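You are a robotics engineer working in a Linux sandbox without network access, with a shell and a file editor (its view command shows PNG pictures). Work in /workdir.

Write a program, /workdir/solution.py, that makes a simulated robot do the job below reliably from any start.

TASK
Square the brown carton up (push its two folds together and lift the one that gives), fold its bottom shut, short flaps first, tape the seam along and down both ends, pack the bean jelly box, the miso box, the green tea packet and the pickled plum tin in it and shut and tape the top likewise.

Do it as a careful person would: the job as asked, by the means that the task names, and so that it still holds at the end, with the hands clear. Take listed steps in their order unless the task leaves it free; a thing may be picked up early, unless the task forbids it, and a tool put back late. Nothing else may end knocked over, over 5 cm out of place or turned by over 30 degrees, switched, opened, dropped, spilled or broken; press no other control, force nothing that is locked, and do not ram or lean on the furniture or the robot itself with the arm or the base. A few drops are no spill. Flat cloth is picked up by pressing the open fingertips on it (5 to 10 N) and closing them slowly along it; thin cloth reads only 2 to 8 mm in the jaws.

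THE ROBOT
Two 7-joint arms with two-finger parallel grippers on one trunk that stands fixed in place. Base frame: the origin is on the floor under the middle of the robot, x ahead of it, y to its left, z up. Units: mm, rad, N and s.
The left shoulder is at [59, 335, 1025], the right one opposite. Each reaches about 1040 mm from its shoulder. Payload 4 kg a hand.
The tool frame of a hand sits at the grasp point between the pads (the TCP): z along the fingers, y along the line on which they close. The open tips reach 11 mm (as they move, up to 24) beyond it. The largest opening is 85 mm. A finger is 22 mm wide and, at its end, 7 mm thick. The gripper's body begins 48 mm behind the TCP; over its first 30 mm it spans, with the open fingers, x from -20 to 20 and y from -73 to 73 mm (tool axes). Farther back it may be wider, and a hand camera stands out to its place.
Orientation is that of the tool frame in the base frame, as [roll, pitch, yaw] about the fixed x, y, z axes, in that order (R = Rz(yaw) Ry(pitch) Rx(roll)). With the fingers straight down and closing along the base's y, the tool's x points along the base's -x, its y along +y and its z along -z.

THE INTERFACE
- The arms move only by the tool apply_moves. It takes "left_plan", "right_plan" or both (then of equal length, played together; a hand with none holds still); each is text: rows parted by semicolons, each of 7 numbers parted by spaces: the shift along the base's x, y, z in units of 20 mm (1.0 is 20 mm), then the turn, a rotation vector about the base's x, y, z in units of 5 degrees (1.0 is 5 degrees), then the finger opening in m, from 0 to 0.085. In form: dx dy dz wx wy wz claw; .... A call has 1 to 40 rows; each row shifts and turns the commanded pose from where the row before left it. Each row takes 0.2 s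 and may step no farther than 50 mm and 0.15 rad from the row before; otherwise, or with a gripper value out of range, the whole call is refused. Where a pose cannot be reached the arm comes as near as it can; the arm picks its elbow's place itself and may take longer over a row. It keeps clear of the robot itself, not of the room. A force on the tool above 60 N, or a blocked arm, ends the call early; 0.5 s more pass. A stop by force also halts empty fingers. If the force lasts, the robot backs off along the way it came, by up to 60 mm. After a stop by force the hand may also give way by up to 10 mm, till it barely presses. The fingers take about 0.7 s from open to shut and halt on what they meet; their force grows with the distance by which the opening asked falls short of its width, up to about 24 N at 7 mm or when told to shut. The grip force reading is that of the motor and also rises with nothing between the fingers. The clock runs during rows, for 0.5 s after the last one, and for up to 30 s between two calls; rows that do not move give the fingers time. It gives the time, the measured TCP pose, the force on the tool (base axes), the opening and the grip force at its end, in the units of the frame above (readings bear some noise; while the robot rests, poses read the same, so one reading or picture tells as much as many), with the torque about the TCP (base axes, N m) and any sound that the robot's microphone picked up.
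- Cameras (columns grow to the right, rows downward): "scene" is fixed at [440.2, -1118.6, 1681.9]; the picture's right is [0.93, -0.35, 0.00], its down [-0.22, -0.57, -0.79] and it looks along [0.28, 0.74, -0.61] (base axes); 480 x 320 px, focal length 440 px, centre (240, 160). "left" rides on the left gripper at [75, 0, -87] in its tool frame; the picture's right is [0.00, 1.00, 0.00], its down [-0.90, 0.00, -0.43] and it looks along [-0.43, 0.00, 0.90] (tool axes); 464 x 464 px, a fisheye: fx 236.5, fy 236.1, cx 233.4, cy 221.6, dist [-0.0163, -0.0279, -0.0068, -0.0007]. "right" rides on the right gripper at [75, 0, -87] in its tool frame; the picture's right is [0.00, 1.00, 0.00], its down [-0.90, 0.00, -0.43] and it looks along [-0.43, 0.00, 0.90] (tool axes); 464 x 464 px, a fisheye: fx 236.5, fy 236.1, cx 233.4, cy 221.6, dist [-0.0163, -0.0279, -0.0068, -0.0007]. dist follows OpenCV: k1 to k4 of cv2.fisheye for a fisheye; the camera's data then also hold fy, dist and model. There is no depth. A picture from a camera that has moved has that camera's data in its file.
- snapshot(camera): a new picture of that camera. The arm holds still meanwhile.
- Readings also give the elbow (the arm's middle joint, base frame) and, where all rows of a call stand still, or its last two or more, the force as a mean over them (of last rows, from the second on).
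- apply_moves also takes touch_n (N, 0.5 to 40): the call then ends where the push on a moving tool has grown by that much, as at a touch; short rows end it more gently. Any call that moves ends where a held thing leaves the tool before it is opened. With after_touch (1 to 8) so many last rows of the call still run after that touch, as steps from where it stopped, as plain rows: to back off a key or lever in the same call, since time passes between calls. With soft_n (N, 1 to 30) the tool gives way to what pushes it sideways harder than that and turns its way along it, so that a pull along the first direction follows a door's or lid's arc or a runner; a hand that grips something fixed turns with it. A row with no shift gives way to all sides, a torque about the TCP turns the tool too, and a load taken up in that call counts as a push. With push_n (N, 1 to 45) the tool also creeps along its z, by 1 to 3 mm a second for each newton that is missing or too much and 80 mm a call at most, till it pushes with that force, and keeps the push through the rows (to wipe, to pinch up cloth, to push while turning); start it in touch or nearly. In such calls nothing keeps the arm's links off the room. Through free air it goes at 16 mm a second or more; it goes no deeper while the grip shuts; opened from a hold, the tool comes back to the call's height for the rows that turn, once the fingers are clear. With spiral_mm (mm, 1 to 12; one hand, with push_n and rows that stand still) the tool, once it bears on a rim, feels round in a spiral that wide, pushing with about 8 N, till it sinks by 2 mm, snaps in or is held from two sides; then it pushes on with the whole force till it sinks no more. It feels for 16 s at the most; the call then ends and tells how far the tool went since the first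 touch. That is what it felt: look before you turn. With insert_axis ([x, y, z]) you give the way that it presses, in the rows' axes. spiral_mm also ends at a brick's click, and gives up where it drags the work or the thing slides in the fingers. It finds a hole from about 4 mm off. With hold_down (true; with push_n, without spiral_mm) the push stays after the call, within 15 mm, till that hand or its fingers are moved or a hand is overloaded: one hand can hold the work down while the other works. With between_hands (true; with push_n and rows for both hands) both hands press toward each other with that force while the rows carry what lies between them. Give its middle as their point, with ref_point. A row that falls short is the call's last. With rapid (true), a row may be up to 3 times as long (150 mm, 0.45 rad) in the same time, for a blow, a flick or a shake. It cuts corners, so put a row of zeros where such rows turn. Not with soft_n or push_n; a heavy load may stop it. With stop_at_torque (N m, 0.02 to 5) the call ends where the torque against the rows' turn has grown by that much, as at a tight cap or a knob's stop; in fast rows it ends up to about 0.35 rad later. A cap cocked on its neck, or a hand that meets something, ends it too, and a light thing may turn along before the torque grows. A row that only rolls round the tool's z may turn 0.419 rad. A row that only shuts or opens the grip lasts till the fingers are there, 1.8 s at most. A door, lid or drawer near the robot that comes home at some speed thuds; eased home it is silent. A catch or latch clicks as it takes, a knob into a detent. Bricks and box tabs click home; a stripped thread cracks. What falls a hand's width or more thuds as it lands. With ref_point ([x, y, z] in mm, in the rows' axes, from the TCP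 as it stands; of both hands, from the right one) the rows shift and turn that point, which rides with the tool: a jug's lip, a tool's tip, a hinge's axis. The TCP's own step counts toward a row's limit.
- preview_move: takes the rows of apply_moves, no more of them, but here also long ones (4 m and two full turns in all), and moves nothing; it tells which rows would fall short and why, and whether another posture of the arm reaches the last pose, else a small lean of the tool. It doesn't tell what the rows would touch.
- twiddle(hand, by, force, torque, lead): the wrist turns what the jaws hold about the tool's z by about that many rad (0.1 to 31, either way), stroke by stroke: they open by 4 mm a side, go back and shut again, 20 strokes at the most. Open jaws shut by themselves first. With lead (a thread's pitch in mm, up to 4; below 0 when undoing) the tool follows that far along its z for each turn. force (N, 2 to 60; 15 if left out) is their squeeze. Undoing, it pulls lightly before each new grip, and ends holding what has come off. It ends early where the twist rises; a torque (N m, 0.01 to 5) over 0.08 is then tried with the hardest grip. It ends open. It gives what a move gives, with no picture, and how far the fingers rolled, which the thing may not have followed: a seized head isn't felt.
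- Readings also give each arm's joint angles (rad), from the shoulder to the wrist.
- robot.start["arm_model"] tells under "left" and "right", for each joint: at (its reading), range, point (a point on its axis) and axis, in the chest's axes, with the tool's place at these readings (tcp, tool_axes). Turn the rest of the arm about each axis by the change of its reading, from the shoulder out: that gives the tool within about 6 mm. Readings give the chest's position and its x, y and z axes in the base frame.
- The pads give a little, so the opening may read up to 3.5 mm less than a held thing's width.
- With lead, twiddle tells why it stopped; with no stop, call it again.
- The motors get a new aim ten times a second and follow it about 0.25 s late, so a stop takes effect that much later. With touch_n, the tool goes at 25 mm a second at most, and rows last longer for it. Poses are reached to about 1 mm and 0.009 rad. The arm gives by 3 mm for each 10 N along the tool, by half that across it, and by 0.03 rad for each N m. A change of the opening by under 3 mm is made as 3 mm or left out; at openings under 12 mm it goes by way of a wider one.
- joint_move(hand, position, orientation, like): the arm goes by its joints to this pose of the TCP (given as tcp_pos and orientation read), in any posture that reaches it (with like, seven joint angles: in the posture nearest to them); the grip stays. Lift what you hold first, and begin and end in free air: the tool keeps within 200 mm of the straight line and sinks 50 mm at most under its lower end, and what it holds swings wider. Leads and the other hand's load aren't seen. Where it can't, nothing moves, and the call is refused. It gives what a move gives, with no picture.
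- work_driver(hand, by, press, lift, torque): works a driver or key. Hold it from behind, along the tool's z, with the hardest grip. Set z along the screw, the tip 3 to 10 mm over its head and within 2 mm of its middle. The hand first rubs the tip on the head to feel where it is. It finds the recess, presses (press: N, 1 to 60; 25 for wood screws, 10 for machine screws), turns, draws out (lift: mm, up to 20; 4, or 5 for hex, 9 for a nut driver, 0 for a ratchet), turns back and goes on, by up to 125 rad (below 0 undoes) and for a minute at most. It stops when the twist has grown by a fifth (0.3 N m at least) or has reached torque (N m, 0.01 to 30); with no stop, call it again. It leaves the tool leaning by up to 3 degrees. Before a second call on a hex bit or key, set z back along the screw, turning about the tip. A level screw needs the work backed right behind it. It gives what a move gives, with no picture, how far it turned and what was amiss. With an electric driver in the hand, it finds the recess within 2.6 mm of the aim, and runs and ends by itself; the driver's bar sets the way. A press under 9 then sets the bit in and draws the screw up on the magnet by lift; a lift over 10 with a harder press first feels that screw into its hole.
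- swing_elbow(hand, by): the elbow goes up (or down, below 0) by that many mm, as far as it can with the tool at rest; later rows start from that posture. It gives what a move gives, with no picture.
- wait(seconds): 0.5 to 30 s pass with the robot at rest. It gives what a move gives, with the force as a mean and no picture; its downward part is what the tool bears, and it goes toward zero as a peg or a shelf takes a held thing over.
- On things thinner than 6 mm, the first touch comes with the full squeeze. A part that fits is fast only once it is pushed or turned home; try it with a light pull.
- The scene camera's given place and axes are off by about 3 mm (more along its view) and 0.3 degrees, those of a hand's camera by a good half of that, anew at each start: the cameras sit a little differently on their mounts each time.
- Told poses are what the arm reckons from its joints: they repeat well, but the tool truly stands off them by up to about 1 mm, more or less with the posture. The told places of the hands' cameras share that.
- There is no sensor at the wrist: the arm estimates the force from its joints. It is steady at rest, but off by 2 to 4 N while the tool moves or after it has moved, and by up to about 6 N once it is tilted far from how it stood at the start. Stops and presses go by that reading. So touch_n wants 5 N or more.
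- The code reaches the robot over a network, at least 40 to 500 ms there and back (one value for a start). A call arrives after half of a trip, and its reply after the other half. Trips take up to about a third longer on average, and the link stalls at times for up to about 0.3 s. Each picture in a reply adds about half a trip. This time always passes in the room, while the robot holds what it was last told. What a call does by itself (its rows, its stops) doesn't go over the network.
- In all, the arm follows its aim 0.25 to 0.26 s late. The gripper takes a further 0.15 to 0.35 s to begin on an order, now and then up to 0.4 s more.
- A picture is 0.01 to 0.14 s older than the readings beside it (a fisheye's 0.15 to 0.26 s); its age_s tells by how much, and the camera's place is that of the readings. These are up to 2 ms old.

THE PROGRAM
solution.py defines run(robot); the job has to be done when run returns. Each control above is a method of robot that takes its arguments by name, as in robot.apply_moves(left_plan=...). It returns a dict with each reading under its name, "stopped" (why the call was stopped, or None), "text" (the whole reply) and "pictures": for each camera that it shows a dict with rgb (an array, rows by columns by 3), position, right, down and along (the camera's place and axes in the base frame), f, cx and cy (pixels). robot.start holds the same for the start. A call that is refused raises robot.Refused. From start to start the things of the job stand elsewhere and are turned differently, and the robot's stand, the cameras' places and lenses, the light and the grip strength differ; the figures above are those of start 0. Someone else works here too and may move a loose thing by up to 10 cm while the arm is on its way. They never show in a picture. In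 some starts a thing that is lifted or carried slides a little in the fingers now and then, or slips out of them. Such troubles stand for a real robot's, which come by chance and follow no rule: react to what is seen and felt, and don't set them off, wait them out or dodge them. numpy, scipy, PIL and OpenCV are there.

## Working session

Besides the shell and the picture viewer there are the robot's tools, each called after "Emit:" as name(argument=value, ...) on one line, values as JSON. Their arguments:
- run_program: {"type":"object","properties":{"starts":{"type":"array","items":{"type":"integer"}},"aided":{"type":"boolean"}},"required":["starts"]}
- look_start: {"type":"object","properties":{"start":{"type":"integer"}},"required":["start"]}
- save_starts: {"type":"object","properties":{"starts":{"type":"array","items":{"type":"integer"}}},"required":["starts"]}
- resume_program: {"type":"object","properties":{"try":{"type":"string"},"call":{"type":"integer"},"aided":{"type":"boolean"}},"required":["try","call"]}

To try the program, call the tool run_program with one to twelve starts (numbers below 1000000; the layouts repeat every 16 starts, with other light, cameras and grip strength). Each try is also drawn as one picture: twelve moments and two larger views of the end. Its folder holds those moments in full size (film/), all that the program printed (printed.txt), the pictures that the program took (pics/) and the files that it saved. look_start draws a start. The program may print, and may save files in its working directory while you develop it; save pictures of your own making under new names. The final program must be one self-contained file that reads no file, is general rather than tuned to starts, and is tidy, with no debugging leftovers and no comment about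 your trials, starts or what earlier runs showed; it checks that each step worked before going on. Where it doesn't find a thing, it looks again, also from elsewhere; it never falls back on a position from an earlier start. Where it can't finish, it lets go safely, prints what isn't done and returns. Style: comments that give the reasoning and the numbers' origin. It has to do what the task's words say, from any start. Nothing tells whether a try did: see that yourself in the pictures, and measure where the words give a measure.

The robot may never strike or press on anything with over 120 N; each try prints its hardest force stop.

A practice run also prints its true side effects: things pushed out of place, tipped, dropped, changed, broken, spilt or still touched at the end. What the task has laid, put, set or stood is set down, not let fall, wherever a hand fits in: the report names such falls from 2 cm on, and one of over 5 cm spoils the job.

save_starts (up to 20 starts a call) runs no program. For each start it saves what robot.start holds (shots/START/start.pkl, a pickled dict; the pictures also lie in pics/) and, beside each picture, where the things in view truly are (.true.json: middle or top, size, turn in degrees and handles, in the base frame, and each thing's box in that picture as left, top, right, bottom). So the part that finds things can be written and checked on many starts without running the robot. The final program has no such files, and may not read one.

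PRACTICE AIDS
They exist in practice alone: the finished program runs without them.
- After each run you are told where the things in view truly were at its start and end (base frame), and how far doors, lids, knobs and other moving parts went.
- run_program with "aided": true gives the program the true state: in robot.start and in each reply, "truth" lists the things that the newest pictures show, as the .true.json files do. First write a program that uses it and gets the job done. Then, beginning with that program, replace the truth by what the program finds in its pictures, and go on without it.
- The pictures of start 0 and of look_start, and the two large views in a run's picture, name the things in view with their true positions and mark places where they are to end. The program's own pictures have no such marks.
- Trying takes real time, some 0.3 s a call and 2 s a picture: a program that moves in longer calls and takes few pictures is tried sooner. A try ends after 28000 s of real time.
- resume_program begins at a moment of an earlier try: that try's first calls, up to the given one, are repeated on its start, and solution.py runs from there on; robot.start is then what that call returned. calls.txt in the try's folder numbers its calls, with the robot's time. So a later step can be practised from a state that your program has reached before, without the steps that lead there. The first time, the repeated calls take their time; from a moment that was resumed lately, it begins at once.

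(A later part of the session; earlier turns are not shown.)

```bash
cd /workdir && cat src/70_plans.py | sed -n 241,460p
```

```text
    aside, lean, roll = plan.some(14, 48), plan.some(-12, 25), plan.any(0, 180)
    plan.cost[hand] = np.abs(lean - 6) / 300 + np.abs(aside - 36) / 200

    def add(stage, state, rises=(0, 0), shift=0, press=0):
        one, two = (state.on_flap(i, FLAP, own * col(aside))[0] + Z * rise for i, rise in zip((wall, other), rises))
        tilt = np.degrees(np.arctan2((two - one)[0, 2], (one - two)[0] @ out))
        tool = over_edge(out, tilt, lean * (np.cross(out, Z) @ own), roll)
        pose = touch((one + two) / 2 + out * shift, tool, 85, -Z * cosd(tilt) - out * sind(tilt))
        plan.add(stage, around(state), **{hand: pose.pressing(-Z * press), OTHER[hand]: waiting})

    tipped = carton.folded(wall, max(80, carton.flaps[1, wall]))
    add("start", carton, (70, 85), 7)
    add("over", carton, (6, 28), 7)
    add("catch", tipped, (0, 10))
    add("catch", tipped.folded(other, tipped.flaps[1, wall]), press=2)
    add("span", carton.folded([wall, other], SPANNED), press=4)


SPANNED = 94.0  # the angle to which the short flaps are pressed
HOLD = 15.0     # aimed this far below the top, a hand presses with about 20 N; the four flaps push back with 14


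def plan_long_flap(plan, hand, carton, around, short=None, later=None):
    """A hand folds the long flap on its side and presses it down.

    For the first long flap the other hand spans the short ones, beginning with the wall short, and then withdraws.
    The left hand will then spread its fingers aslant over the seam to hold both flaps, near the
    end where the tape arrives last: so it turns their line level and 35 degrees or more off the seam.
    later is the other arm's balls by then, if it has no part in this plan.
    """
    wall, other = 1 + SIDE[hand], OTHER[hand]
    along, across, _ = carton.axes.T
    out = across * SIDE[hand]
    tilt, lean, roll = plan.some(8, 30), plan.some(-58, 58), plan.any(0, 90, 180, 270)
    tool, more = over_edge(out, tilt, lean, roll), plan.some(0, 35)
    shift = along * col(plan.some(-42, -10) if hand == "left" else plan.some(22 if short else -25, 70))
    radius = plan.some(38, 56)
    plan.cost = {hand: (roll % 180 == 0) / 20 + more / 500 + (56 - radius) / 200}

    def push(angle):
        if angle <= 50:
            return on_edge(carton, wall, angle, shift, tilt, tool)
        # From here on the fingers slide down the face, away from the seam; the other hand keeps the carton in place.
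        late = (angle - 50) / 40
        point, into = carton.folded(wall, angle).on_flap(wall, FLAP + (radius - FLAP) * late, shift)
        return touch(point, turn(np.cross(Z, out), more * late) @ tool, 0, into).pressing(into * 3)

    begin = push(max(carton.flaps[1, wall] - 4, 0)).pressing(0 * Z)
    if short:
        plan_span(plan, other, carton, short, around, begin + Z * 35 + out * 45)
        carton, spanning = carton.folded([1, 3], SPANNED), plan.ways[other][-1].pressing(0 * Z)
    else:
        plan.add("start", around(carton), **{hand: begin + Z * 35 + out * 20})
    plan.add("near", around(carton), **{hand: begin + Z * 8})
    for angle in (0, 12, 25, 38, 50, 63, 76, 90):
        plan.result = carton.folded(wall, angle)
        if angle > carton.flaps[1, wall] - 8:
            plan.add("fold", around(plan.result), **{hand: push(angle)})
    plan.add("press", around(plan.result), **{hand: push(90).pressing(-Z * HOLD)})
    if short:
        plan.add("withdraw", around(plan.result), **{other: spanning.back(110)})
        plan.add("withdraw", around(plan.result), **{other: spanning.back(110) + heading(bearing(-out) + plan.some(-90, 90)) * 70})
    shut = around(carton.folded([0, 2], 90))
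    if hand == "right":
        plan.other[len(plan.stages)] = later
        plan.add("wait", shut, right=push(90))
        plan.add("leave", shut, right=push(90) + Z * 20)
        plan.add("leave", shut, right=push(90).back(110) + Z * 70)
        return
    finger, point = plan.any(-1, 1), plan.result.on_flap(wall, radius, shift)[0]
    least = np.degrees(np.arcsin((WIDE / 2 - radius + 18) / (62 + TIP_THICK)))
    level_tool = aim(bearing(out) + least + (66 - least) * plan.some(0, 1), plan.some(28, 70), 90 - 90 * finger)
    plan.cost["left"] = plan.cost["left"] + norm(rotvec(level_tool @ flip(push(90).tool))) / 10
    turning = between((point, push(90).tool), (point, level_tool), 1, 1)[1]
    for t in np.linspace(0, 1, 7):
        plan.add("turn", around(plan.result), left=touch(point, turning(t)[1], 0, -Z).pressing(-Z * 9))
    # The finger that is farther from the seam stays where it is, the other one goes over.
    plan.other[len(plan.stages)] = later
    for gap in (0, 15, 30, 45, 62):
        plan.add("spread", shut, left=touch(point, level_tool, gap, -Z, -finger))
    plan.add("hold", shut, left=touch(point, level_tool, 62, -Z, -finger).pressing(-Z * HOLD))


def gun_grip(slant=60, spot=-48):
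    """The tool's place and axes in the gun's frame, the fingers slant degrees off the handle.

    The pads resist only 0.28 N m about their closing line, so to carry the gun they hold the handle near the roll.
    """
    return vec(spot, HANDLE_Y, 0), frame(vec(cosd(slant), 0, -sind(slant)), -Y)


def at_gun(gun, grip, gap):
    return Pose(gun.centre + apply(gun.axes, grip[0]), gun.axes @ grip[1], gap)


def plan_gun(plan, gun, grip, solids, gap=50):
    """Down to the gun as it lies and up with it; or, backward, putting it down."""
    pose, rearward = at_gun(gun, grip, gap), plan.some(0, 60)
    plan.cost = {"right": rearward / 300}
    high = pose + Z * col(plan.some(120, 160)) - gun.axes[:, 0] * col(rearward)
    plan.add("start", solids, right=high)
    plan.add("hover", solids, right=pose.back(30) + Z * 35)
    plan.add("on", solids, right=pose)
    plan.add("up", solids, right=pose + Z * 25)
    plan.add("up", solids, right=high)


def plan_gun_slide(plan, gun, goal, solids):
    """The right hand, held flat for reach, takes the gun by its handle's end and slides it to goal."""
    grip = gun_grip(plan.some(28, 60), plan.some(-135, -100))
    before, after = (np.vstack([solids, thing.solids()]) for thing in (gun, goal))
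    plan.add("start", before, right=at_gun(gun, grip, 50).back(50) + Z * 75)
    plan.add("hover", before, right=at_gun(gun, grip, 50).back(30) + Z * 35)
    plan.add("on", before, right=at_gun(gun, grip, 50))
    plan.add("slide", solids, right=at_gun(goal, grip, 50))
    plan.add("leave", after, right=at_gun(goal, grip, 50).back(30) + Z * 15)
    plan.add("leave", after, right=at_gun(goal, grip, 50).back(50) + Z * 75)
    plan.result = goal


TAB = 46.0      # how far the tape runs down each end: nearly half its height


def plan_tape(plan, carton, grip, holding, solids):
    """The roller goes up the far end, along the seam and down the near end, where the blade cuts.

    The handle leans toward the way of travel. On the near end the blade meets the card when that
    lean is 42 degrees: so the gun comes down at well over that, and is then tipped to cut.
    The left hand, holding, keeps both flaps down till 80 mm of tape do so; then it makes way
    and presses beside the seam, which keeps the carton from sliding.
    """
    plan.busy, plan.through = ("left",), ("right",)
    far, end = carton.axes[:, 0], LONG / 2 + CARD
    top = carton.centre + Z * (HIGH / 2 + CARD)
    first, middle, last = plan.some(-25, 8), plan.some(0, 40), plan.some(54, 59)
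    plan.cost = {"right": np.abs(first + 8) / 200}

    point, into = carton.on_flap(2, plan.some(14, 24), far * col(plan.some(-45, 45)))
    brace = touch(point, turn(far, plan.some(-25, 0)) @ turn(Z, plan.some(-50, 8)) @ holding.tool, 0, into)

    def add(stage, point, normal, lean, press=0.0, off=0.0, **left):
        nose = -Z * col(cosd(lean)) + far * col(sind(lean))
        side = far * col(cosd(lean)) + Z * col(sind(lean))
        axes = np.stack([nose, side, np.cross(nose, side)], -1)
        out = Z * cosd(normal) + far * sind(normal)
        place = top + point + out * (ROLLER_RADIUS + off) + axes @ (grip[0] - ROLLER)
        plan.add(stage, solids[:1] if "cut" in stage else solids, right=Pose(place, axes @ grip[1], 0, -out * press), **left)

    add("start", far * end - Z * TAB, 90, first, off=26, left=holding.pressing(-Z * HOLD))
    for depth in (TAB, *np.linspace(TAB, 8, 5)):
        add("up", far * end - Z * depth, 90, first, 12)
    # Round an edge the push eases off: else the roller hangs on it, and the gun is prised out of line.
    for normal, press, t in ((75, 8, 0), (45, 2, 0.08), (15, 5, 0.16)):
        add("on", far * end, normal, first + (middle - first) * t, press)
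    for way, t in ((8, 0.25), (25, 0.45), (45, 0.65), (65, 0.85), (85, 1)):
        add("on", far * (end - way), 0, first + (middle - first) * t, 10)
    plan.add("make way", solids, left=holding + Z * 16)
    plan.add("make way", solids, left=brace + Z * 16)
    plan.add("brace", solids, left=brace.pressing(-Z * HOLD))
    for t in np.linspace(0, 1, 7):
        add("along", far * (end - 85 - 110 * t), 0, middle + (last - middle) * t, 10)
    add("along", -far * end, 0, last, 8)
    add("along", -far * end, -25, last, 3)
    add("along", -far * end, -60, last)
    add("along", -far * end - Z * 10, -90, last)     # below the short flap's crease, which forms a ledge
    for depth in (12, *np.linspace(12, TAB - 2, 8)):
        add("down", -far * end - Z * depth, -90, last, 12)
    add("cut", -far * end - Z * (TAB - 2), -90, 40, 11)
    add("cut again", -far * end - Z * (TAB - 2), -90, 33, 13)
    add("leave", -far * end - Z * TAB, -90, 40, off=12)
    add("leave", -far * end + Z * 20, -90, 32, off=55)
    plan.add("let go", solids, left=brace + Z * 25)
    plan.add("let go", solids, left=brace.back(70) + Z * 70)


def plan_pack(plan, hand, thing, carton, foot, solids_at_tray, solids):
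    """A hand takes a thing by its long sides and stands it in the carton with the middle of its foot at foot."""
    size, lengthwise = thing.outline()
    round_ = thing.name == TIN and abs(thing.axes[2, 2]) > 0.7
    along, across, _ = carton.axes.T
    gap = size[1] + 18
    lean = plan.some(-16, 32)
    # In the thing's frame: the hand leans along its length, farther if the camera is on the upper side.
    tool = aim(180, lean)
    tips = vec(plan.some(-10, 10) * (thing.name != TIN), 0, size[2] / 2 - min(22, size[2] - 11))
    local = Pose(tips - tool[..., 2] * tip_reach(size[1]), tool, gap)
    yaw = lengthwise + (plan.some(-180, 180) if round_ else plan.any(0, 180))
    take = local.carried(turn(Z, yaw), 0 * Z, thing.centre)
    final = bearing(along) + plan.any(0, 180) + plan.some(-4, 4)
    centre = foot + Z * size[2] / 2
    put = local.carried(turn(Z, final), 0 * Z, centre)
    plan.cost = {hand: np.abs(lean) / 200 + np.abs(tips[:, 0]) / 100 + np.abs(wrap(final - bearing(along), 180)) / 60}

    over = carton.centre[2] + HIGH / 2 + FLAP + size[2] / 2 + 22
    start, end = level(thing.centre, over), level(centre, over)
    swing = wrap(final - yaw) + 360 * plan.any(0, 0, 0, -1, 1)
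    swing = np.where(np.abs(swing) > 250, wrap(swing), swing)
    tilt = turn(np.cross(Z, heading(plan.some(0, 360))), plan.some(0, 16))  # aloft it may tilt, for reach
    plan.add("start", solids_at_tray, **{hand: take + Z * 110})
    plan.add("hover", solids_at_tray, **{hand: take + Z * 48})
    plan.add("near", solids_at_tray, **{hand: take})
    plan.add("lift", solids_at_tray, **{hand: take + Z * 45})
    for t in np.linspace(0, 1, 5):
        aloft = local.carried(tilt @ turn(Z, yaw + swing * t), 0 * Z, start + (end - start) * t)
        plan.add("carry", solids, **{hand: aloft.opened(size[1])})
    plan.add("in", solids, **{hand: put.opened(size[1]) + Z * (over - centre[2] - 55)})
    plan.add("in", solids, **{hand: put.opened(size[1]) + Z * 45})
    plan.add("down", solids, **{hand: put.opened(size[1] + 9)})
    plan.add("leave", solids, **{hand: put.opened(size[1] + 9) + Z * (over - centre[2] - 55)})
    plan.add("leave", solids, **{hand: aloft.opened(size[1] + 9)})
    plan.result = thing.turned(turn(Z, bearing(along) - lengthwise), centre)
```

```bash
cd /workdir && cat src/40_planner.py src/50_motion.py src/90_run.py
```

```text
# ---------------------------------------------------------------------------------------
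# Planning. A score of 1 means that every ball has the room it wants, 0 that one touches.
# ---------------------------------------------------------------------------------------

GOOD, PASSABLE = 0.7, 0.3


def fittest(score):
    """Which candidates pass; if hardly any do, those that come nearest, so that better ones can be bred from them."""
    return np.argsort(-score, kind="stable")[:max(12, (score > 0.05).sum())]


class Plan:
    """Many candidate ways for one or both hands through the same stages, of which one is chosen.

    fill(plan, *arguments) draws the free choices and adds the stages. Given a parent, the
    choices are drawn near to those of its best candidates.
    """

    def __init__(self, fill, arguments, random, count, parent=None, spread=0.0):
        self.random, self.count, self.parent, self.spread = random, count, parent, spread
        self.draws, self.stages, self.solids, self.ways, self.cost = [], [], [], {}, {}
        self.other = {}     # from which pose on a resting arm will be where (as balls), if not where it is
        self.busy = ()      # hands that are at work already, and so must go on from their present posture
        self.through = ()   # hands whose wrist has to pass through straight, which it does with the elbow well out
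        self.correction = np.eye(3), 0 * Z, 0 * Z
        self.score, self.merit, self.best, self.joints, self.elite = -99.0, -99.0, {}, {}, []
        fill(self, *arguments)

    def some(self, low, high):
        draw = self.random.uniform(0, 1, self.count)
        if self.parent:
            bred = np.resize(self.parent.draws[len(self.draws)][self.parent.elite], self.count)
            draw = np.clip(bred + self.random.normal(0, self.spread, self.count) * (np.arange(self.count) > 1), 0, 0.999)
        self.draws.append(draw)
        return low + (high - low) * draw

    def any(self, *choices):
        return np.array(choices)[self.some(0, len(choices)).astype(int)]

    def add(self, stage, solids, **poses):
        """Appends a pose for each hand (one left out stays), with poses between for the checks."""
        full = lambda a, *shape: np.broadcast_to(a, (self.count, *shape))
        poses = {h: Pose(full(p.place, 3), full(p.tool, 3, 3), p.gap, full(p.press, 3)) for h, p in poses.items()}
        poses = {**{h: way[-1] for h, way in self.ways.items()}, **poses}
        lines = {h: between((way[-1].place, way[-1].tool), (poses[h].place, poses[h].tool), 32, 0.3)
                 for h, way in self.ways.items()}
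        parts = max([n for n, _ in lines.values()], default=1)
        for k in range(1, parts + 1):
            for hand, pose in poses.items():
                self.ways.setdefault(hand, []).append(Pose(*lines[hand][1](k / parts), pose.gap) if k < parts else pose)
            self.stages.append(stage if k == parts else None)
            self.solids.append(solids)

    def poses(self, *stages):
        """The chosen poses of these stages, for each hand."""
        return {h: [Pose(p.place[self.best[h]] + p.press[self.best[h]], p.tool[self.best[h]], p.gap).carried(*self.correction)
                    for p, stage in zip(way, self.stages) if stage in stages] for h, way in self.ways.items()}

    def follow(self, planned, seen):
        """Moves the plan with a thing that isn't quite where it was planned for. Tells whether that will do."""
        self.correction = seen.axes @ planned.axes.T, planned.centre, level(seen.centre, planned.centre[2])
        return near(planned, seen)

    def outcome(self):
        spin, start, end = self.correction
        return self.result.turned(spin, end + spin @ (self.result.centre - start))

    def placed(self, arm, hand, k, which):
        """The hand's balls at the kth pose of some candidates: centres, radius and room."""
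        pose, balls = self.ways[hand][k], arm.hand(self.ways[hand][k].gap)
        return pose.place[which, None] + balls[:, :3] @ flip(pose.tool[which]), balls[:, 3], balls[:, 4]

    def shortlist(self, arm, hand, now, still):
        """One hand's best (bonus, score, candidate, postures); still is the resting arm's balls, if any."""
        def room(k, centres, radius, wanted):
            free = np.hstack([distance(centres[:, part], self.solids[k], (radius + wanted)[part].max())
                              for part in np.array_split(np.arange(len(radius)), 1 + len(radius) // 30)])
            balls = [still] + [balls for first, balls in self.other.items() if first <= k]
            if balls[-1] is not None:
                free = np.minimum(free, distance_to_balls(centres, balls[-1]) - 8)
            return ((free - radius) / wanted).min(1)

        way, cost = self.ways[hand], self.cost.get(hand, 0) + np.zeros(self.count)
        score = np.minimum(1, np.min([arm.stretch(p.place + p.press, p.tool) for p in way], 0))
        top = fittest(score)
        if score.max() < -1.5:
            return []
        for k in range(len(way)):
            score[top] = np.minimum(score[top], room(k, *self.placed(arm, hand, k, top)))
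            top = top[fittest(score[top])]
        top = top[np.argsort(cost[top] - score[top])[:40]]

        # Postures for the first pose: from the present one, and from seeds all over the joints' ranges.
        seeds = 1 if hand in self.busy else max(20, 120 // len(top))
        which = np.repeat(top, seeds)
        q = self.random.uniform(arm.low, arm.high, (len(which), 7))
        q[:, 0], q[:, 1], q[:, 3] = q[:, 0] * 0.6, np.abs(q[:, 1]) * 0.7, np.abs(q[:, 3])
        for k in range(min(seeds, 5)):
            q[k::seeds] = now + self.random.normal(0, 0.15 * k, (len(top), 7))
        if self.parent and seeds > 1:
            q[5::seeds] = self.parent.joints[hand][0]
        q = wrap(arm.track(q, way[0].place[which], way[0].tool[which], 22, 1e-3)[0], 2 * np.pi)
        score, path = score[which], np.zeros((len(which), 0, 7))
        for k, pose in enumerate(way):
            q, error, points = arm.track(q, pose.place[which], pose.tool[which], 3)
            links = arm.links(points)
            own = norm(links[:, :3, None] - self.placed(arm, hand, k, which)[0][:, None, ::3]).min((1, 2))
            score = np.min([score, 2 - error / 2, arm.ease(q, hand in self.through), (own - 75) / 40,
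                            room(k, links, LINKS[:, 3], LINKS[:, 4])], 0)
            if not k and hand not in self.busy:     # what joint_move has to get to
                score = np.min([score, (arm.elbow_rise(points) - 20) / 40, 0.7 + 4 * (np.abs(q[:, 5]) - BENT)], 0)
            alive = fittest(score)
            q, which, score, path = q[alive], which[alive], score[alive], np.hstack([path, q[:, None]])[alive]
        # An elbow that is high and on its own side leaves the most freedom for the steps to come.
        elbow = (points[alive, 3] - arm.shoulder) @ vec(0, 0.4 * SIDE[hand], 1)
        if hand in self.through:
            elbow = 3 * np.minimum(SIDE[hand] * (arm.forward(path[:, 0])[2][:, 3] - arm.shoulder)[:, 1], 260)
        travel = np.abs(path[:, 0] - now).max(1) + 2 * (path[:, 0, 5] * now[5] < 0)     # a wrist that flips swings wide
        bonus = elbow / 2000 - cost[which] - 0.05 * travel
        chosen = []
        for i in np.argsort(-score - bonus):
            if len(chosen) < 60 and sum(c[2] == which[i] for c in chosen) < 2:
                chosen.append((bonus[i], score[i], which[i], path[i]))
        return chosen

    def choose(self, bot):
        hands = list(self.ways)
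        still = bot.balls(OTHER[hands[0]]) if len(hands) == 1 else None
        lists = []
        for hand in hands:
            lists.append(self.shortlist(bot.arms[hand], hand, bot.joints(hand), still))
            if not lists[-1]:
                return self
        bodies = {}

        def body(hand, entry):
            if id(entry) not in bodies:
                bodies[id(entry)] = [bot.arms[hand].body(q[None], pose.gap) for q, pose in zip(entry[3], self.ways[hand])]
            return bodies[id(entry)]

        def apart(a, b):
            # The robot itself refuses to bring its two arms nearer than about 8 mm.
            return min(((cdist(p[0], q[0]) - s[:, :1] - t[:, 0] - 8) / np.maximum(s[:, 1:], t[:, 1])).min()
                       for (p, s), (q, t) in zip(body(hands[0], a), body(hands[1], b)))

        # Sets in the order of their own merit, till none can be among the best in spite of the room between the arms.
        ranking = []
        for entries in sorted(itertools.product(*lists), key=lambda es: -min(e[1] for e in es) - np.mean([e[0] for e in es]))[:900]:
            bonus, score = np.mean([e[0] for e in entries]), min(e[1] for e in entries)
            if len(ranking) > 5 and score + bonus <= ranking[5][0]:
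                break
            score = min(score, apart(*entries)) if len(hands) == 2 else score
            ranking = sorted(ranking + [(score + bonus, score, entries)], key=lambda r: -r[0])[:6]
        self.merit, self.score, entries = ranking[0]
        self.best, self.joints = ({h: e[i] for h, e in zip(hands, entries)} for i in (2, 3))
        self.elite = [e[2] for _, _, entries in ranking for e in entries]
        return self


def best_plan(bot, what, options, enough=GOOD):
    """The plan of the first of these options, each (fill, arguments...), that is good; or else the best."""
    best = None
    for fill, *arguments in options:
        plan = Plan(fill, arguments, bot.random, 500).choose(bot)
        for spread, hopeless in ((0.25, -5), (0.18, -2), (0.12, -0.8), (0.1, 0), (0.06, 0.15)):
            if hopeless < plan.score < enough + spread:
                plan = max(plan, Plan(fill, arguments, bot.random, 150, plan, spread).choose(bot), key=lambda p: p.merit)
        if best is None or plan.score > best.score:
            best = plan
        if plan.score >= enough:
            break
    if best is None or best.score < PASSABLE:
        raise NoWay("no way to " + what)
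    return best


def plan_aside(plan, hand, pose, solids, other):
    """A pose some way off that is clear of the other arm's balls."""
    shift = vec(plan.some(-150, 100), SIDE[hand] * plan.some(0, 250), plan.some(0, 150))
    plan.other[0], plan.cost = other, {hand: norm(shift) / 1000}
    plan.add("aside", solids, **{hand: pose + shift})


def find_route(arm, start, goal, gap, solids, other, seed):
    """Postures from start to goal between which the joints can turn evenly, clear of everything."""
    def clearance(q):
        centres, sizes = arm.body(q, gap)
        free = np.minimum(distance(centres, solids, 100), distance_to_balls(centres, other)) - sizes[:, 0]
        own = norm(centres[:, :3, None] - centres[:, None, len(LINKS)::3]).min((1, 2)) - 75
        return np.column_stack([free[:, :len(LINKS)].min(1), free[:, len(LINKS):].min(1), own, arm.elbow_rise(arm.forward(q)[2]) - 10])

    ends = clearance(np.array([start, goal]))
    centres, sizes = arm.body(goal[None], gap)
    if (distance_to_balls(centres, other) - sizes[:, 0]).min() < 8:
        return None     # the other arm has to go first

    def advance(a, b):
        """The last free posture on the way from a to b."""
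        q = np.linspace(a, b, int(np.abs(b - a).max() / 0.05) + 2)
        # 30 mm all round, but near either end no more than there is at that end.
        wanted = np.minimum(30, np.min([room - 4 + 25 * col(norm(q - end)) for room, end in zip(ends, (start, goal))], 0))
        blocked = np.flatnonzero((clearance(q) < wanted).any(1))
        return [a, *(p for p in q[:max(blocked[0] - 1, 0)] if abs(p[5]) >= BENT)][-1] if len(blocked) else b

    # Two trees of free ways grow from both ends till they meet; a branch is a list of postures.
    random, trees = np.random.default_rng(seed), ([[start]], [[goal]])
    low, high = np.maximum(arm.low + 0.15, (-9, 0.15, -9, 0.5, -9, -9, -9)), arm.high - 0.15
    for k in range(1200):
        target, branches = np.clip((start, goal)[k % 2] + random.normal(0, min(k / 40, 1), 7) * random.uniform(), low, high), {}
        target[5] = np.copysign(max(abs(target[5]), BENT), target[5])
        for side in (k % 2, 1 - k % 2):
            nearest = min(trees[side], key=lambda branch: norm(branch[-1] - target))
            reached, wanted = advance(nearest[-1], target), target
            branches[side], target = nearest + [reached], reached
            trees[side].append(branches[side])
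        if reached is wanted:
            route, short = branches[0] + branches[1][::-1], [start]
            while len(route) > 1:
                skip = next((i for i in range(len(route) - 1, 1, -1) if advance(route[0], route[i]) is route[i]), 1)
                route = route[skip:]
                short.append(route[0])
            return short
    return None


# ---------------------------------------------------------------------------------------
# Moving
# ---------------------------------------------------------------------------------------

class Bot:
    """The robot, with its last readings and the poses that its hands were last told."""

    def __init__(self, robot):
        self.robot, self.last, self.heard = robot, robot.start, []
        self.carrying, self.random = set(), np.random.default_rng(0)
        self.trail = []     # the rows since the hands last began something, each as poses by hand
        self.arms = {h: Arm(robot.start, h) for h in HANDS}
        self.told = {h: Pose(self.place(h), self.tool(h), min(85.0, self.gap(h))) for h in HANDS}

    def place(self, hand):
        return np.array(self.last[hand + "_tcp_pos"], float)

    def tool(self, hand):
        return Rotation.from_euler("xyz", self.last[hand + "_orientation"]).as_matrix()

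    def gap(self, hand):
        return float(self.last[hand + "_finger_gap"])

    def force(self, hand):
        return np.array(self.last[hand + "_force"], float)

    def joints(self, hand):
        return np.array(self.last[hand + "_joint angles"], float)

    def balls(self, hand, loaded=True):
        balls = self.arms[hand].balls(self.joints(hand), self.gap(hand))
        return balls if loaded else balls[:len(balls) - len(self.arms[hand].load)]

    def call(self, control, **arguments):
        self.last = {**self.last, **getattr(self.robot, control)(**arguments)}
        self.heard += re.findall(r"rip|snap", " ".join(re.findall(r"heard:.*", self.last["text"])))    # the tape's sounds
        for hand in self.carrying:
            if self.gap(hand) < 12 or re.search(r"(%s hand\)|^[^(]*): the held thing left" % hand, self.last["stopped"] or ""):
                self.halted()
                self.carrying, self.trail = set(), []
                raise Slipped("it slipped out of the fingers")

    def halted(self):
        """After a stop the robot goes on from where the hands are."""
        self.told = {h: Pose(self.place(h), self.tool(h), self.told[h].gap) for h in HANDS}

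    def go(self, ways, step=20.0, angle=0.1, **options):
        """Takes the hands through lists of poses together, in rows of at most step mm and angle rad.

        Tells whether a touch that was asked for ended the move; any other stop is Trouble.
        """
        rows, last = [], {h: self.told[h] for h in ways}
        for poses in zip(*ways.values()):
            poses = dict(zip(ways, poses))
            lines = {h: between((last[h].place, last[h].tool), (p.place, p.tool), step, angle) for h, p in poses.items()}
            parts = max(n for n, _ in lines.values())
            rows += [{h: Pose(*lines[h][1](t), np.interp(t, (0, 1), (last[h].gap, p.gap))) for h, p in poses.items()}
                     for t in np.linspace(0, 1, parts + 1)[1:]]
            last = poses
        while rows:
            self.call("apply_moves", **{h + "_plan": self.write(h, [row[h] for row in rows[:40]]) for h in ways}, **options)
            stop = re.search(r"(stopped in|out of reach.*?|fell short.*?) row (\d+).*", self.last["text"])
            done = int(stop.group(2)) if stop else 40
            self.trail, rows = self.trail + rows[:done], rows[done:]
            if stop or self.last["stopped"]:
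                self.halted()
                if "as much as was asked" in self.last["text"]:
                    return True
                # Card that leaves two open tips is taken for a lost load and ends the call too: then go on.
                if "the held thing left" not in self.last["text"]:
                    raise Stopped("a move was stopped: %s" % (self.last["stopped"] or "out of reach"))
                rows = rows or self.trail[-1:]
        return False

    def retreat(self):
        """Takes the hands back along the way that they came; if that is blocked by now, back along their fingers."""
        trail, self.trail = self.trail[-2::-1], []
        for hands, rows in itertools.groupby(trail, key=tuple):
            rows = list(rows)
            self.carrying -= {h for h in hands if any(row[h].gap for row in rows)}
            if self.go({h: [row[h] for row in rows] for h in hands}, 45, 0.14, touch_n=25):
                for hand in {h for row in trail for h in row if self.told[h].place[2] < TABLE + 350}:
                    self.go({hand: [self.told[hand].back(80) + Z * 40]}, touch_n=25)
                break
        self.trail = []

    def write(self, hand, poses):
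        """Poses as the text of rows, in the interface's units, within its limits of 50 mm and 0.15 rad."""
        rows = []
        for pose in poses:
            told = self.told[hand]
            shift, spin = pose.place - told.place, rotvec(pose.tool @ told.tool.T)
            shift, spin = shift * min(1, 49 / (norm(shift) + 1e-9)), spin * min(1, 0.148 / (norm(spin) + 1e-9))
            rows.append(" ".join("%.5f" % n for n in (*shift / 20, *np.degrees(spin) / 5, pose.gap / 1000)))
            self.told[hand] = Pose(told.place + shift, Rotation.from_rotvec(spin).as_matrix() @ told.tool, pose.gap)
        return ";".join(rows)

    def play(self, plan, *stages, shift=None, gap=None, only=None, **options):
        """Plays stages of a plan; if given, with a correction to each hand's places, another opening, or one hand only."""
        ways = {h: [(p if gap is None else p.opened(gap)) + (shift or {}).get(h, 0) for p in way]
                for h, way in plan.poses(*stages).items() if only in (None, h)}
        return self.go(ways, **options)

    def grip(self, **gaps):
        self.go({h: [self.told[h].opened(gap)] for h, gap in gaps.items()})

    def begin(self, plan, solids):
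        """Brings the hands to a plan's first poses, in the postures that it needs."""
        first, self.trail = {h: way[0] for h, way in plan.poses(plan.stages[0]).items() if h not in plan.busy}, []
        gaps = {h: p.gap for h, p in first.items() if abs(p.gap - self.told[h].gap) > 3}
        if gaps:
            self.grip(**gaps)
        for attempt in range(7):
            if attempt == 2 and len(first) == 2:    # each hand is in the other one's way
                coming = {h: np.vstack([self.balls(h), self.arms[h].balls(plan.joints[h][0], self.gap(h))]) for h in HANDS}
                self.begin(best_plan(self, "make way", [(plan_aside, h, self.told[h], solids, coming[OTHER[h]]) for h in HANDS]), solids)
            for hand in list(first)[::(1, -1)[attempt % 2]]:
                route = find_route(self.arms[hand], self.joints(hand), plan.joints[hand][0], self.gap(hand),
                                   solids, self.balls(OTHER[hand]), attempt)
                if route and self.travel(hand, route, first[hand], 1 / (1 + attempt / 2)):
                    del first[hand]
                self.trail = []
            if not first:
                self.trail = [{h: self.told[h] for h in plan.ways}]
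                return
        raise NoWay("no free way for the arms")

    def travel(self, hand, route, end, stride):
        """Tells whether the arm kept to the route. joint_move finds no long ways, so it gets strides of some rad."""
        def pose(q):
            place, tool = (a[0] for a in self.arms[hand].forward(q[None])[:2])
            return end if np.allclose(q, route[-1]) else Pose(place, tool, end.gap)

        for q, goal in zip(route, route[1:]):
            stops = [p for p in np.linspace(q, goal, 30)[1:-1] if abs(p[5]) >= BENT] + [goal]
            while stops:
                count = max(1, sum(np.abs(p - q).max() < stride for p in stops))
                before, q, stops = q, stops[count - 1], stops[count:]
                aimed = pose(q).opened(self.told[hand].gap)
                try:
                    self.call("joint_move", hand=hand, position=aimed.place.tolist(), like=q.tolist(),
                              orientation=Rotation.from_matrix(aimed.tool).as_euler("xyz").tolist())
                    if self.last["stopped"]:
                        self.halted()
                        raise Stopped("an arm was stopped on its way: %s" % self.last["stopped"])
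                    self.told[hand] = aimed
                except self.robot.Refused:
                    # Rows can do what joint_move won't; if they fall short, there is another route from there.
                    with contextlib.suppress(Stopped):
                        self.go({hand: [pose(p).opened(aimed.gap) for p in np.linspace(before, q, 7)[1:]]}, 35, 0.12)
                if np.abs(self.joints(hand) - q).max() > 0.35 or norm(self.told[hand].place - aimed.place) > 1:
                    return False
        return True


def run(robot):
    job = Job(robot)
    steps = job.steps()
    for k, (name, step) in enumerate(steps):
        if not job.manage(name, step):
            job.give_up()
            print("Not done: %s." % "; ".join(name for name, _ in steps[k:]))
            return
    print("The carton is packed, and taped shut at both ends.")
```

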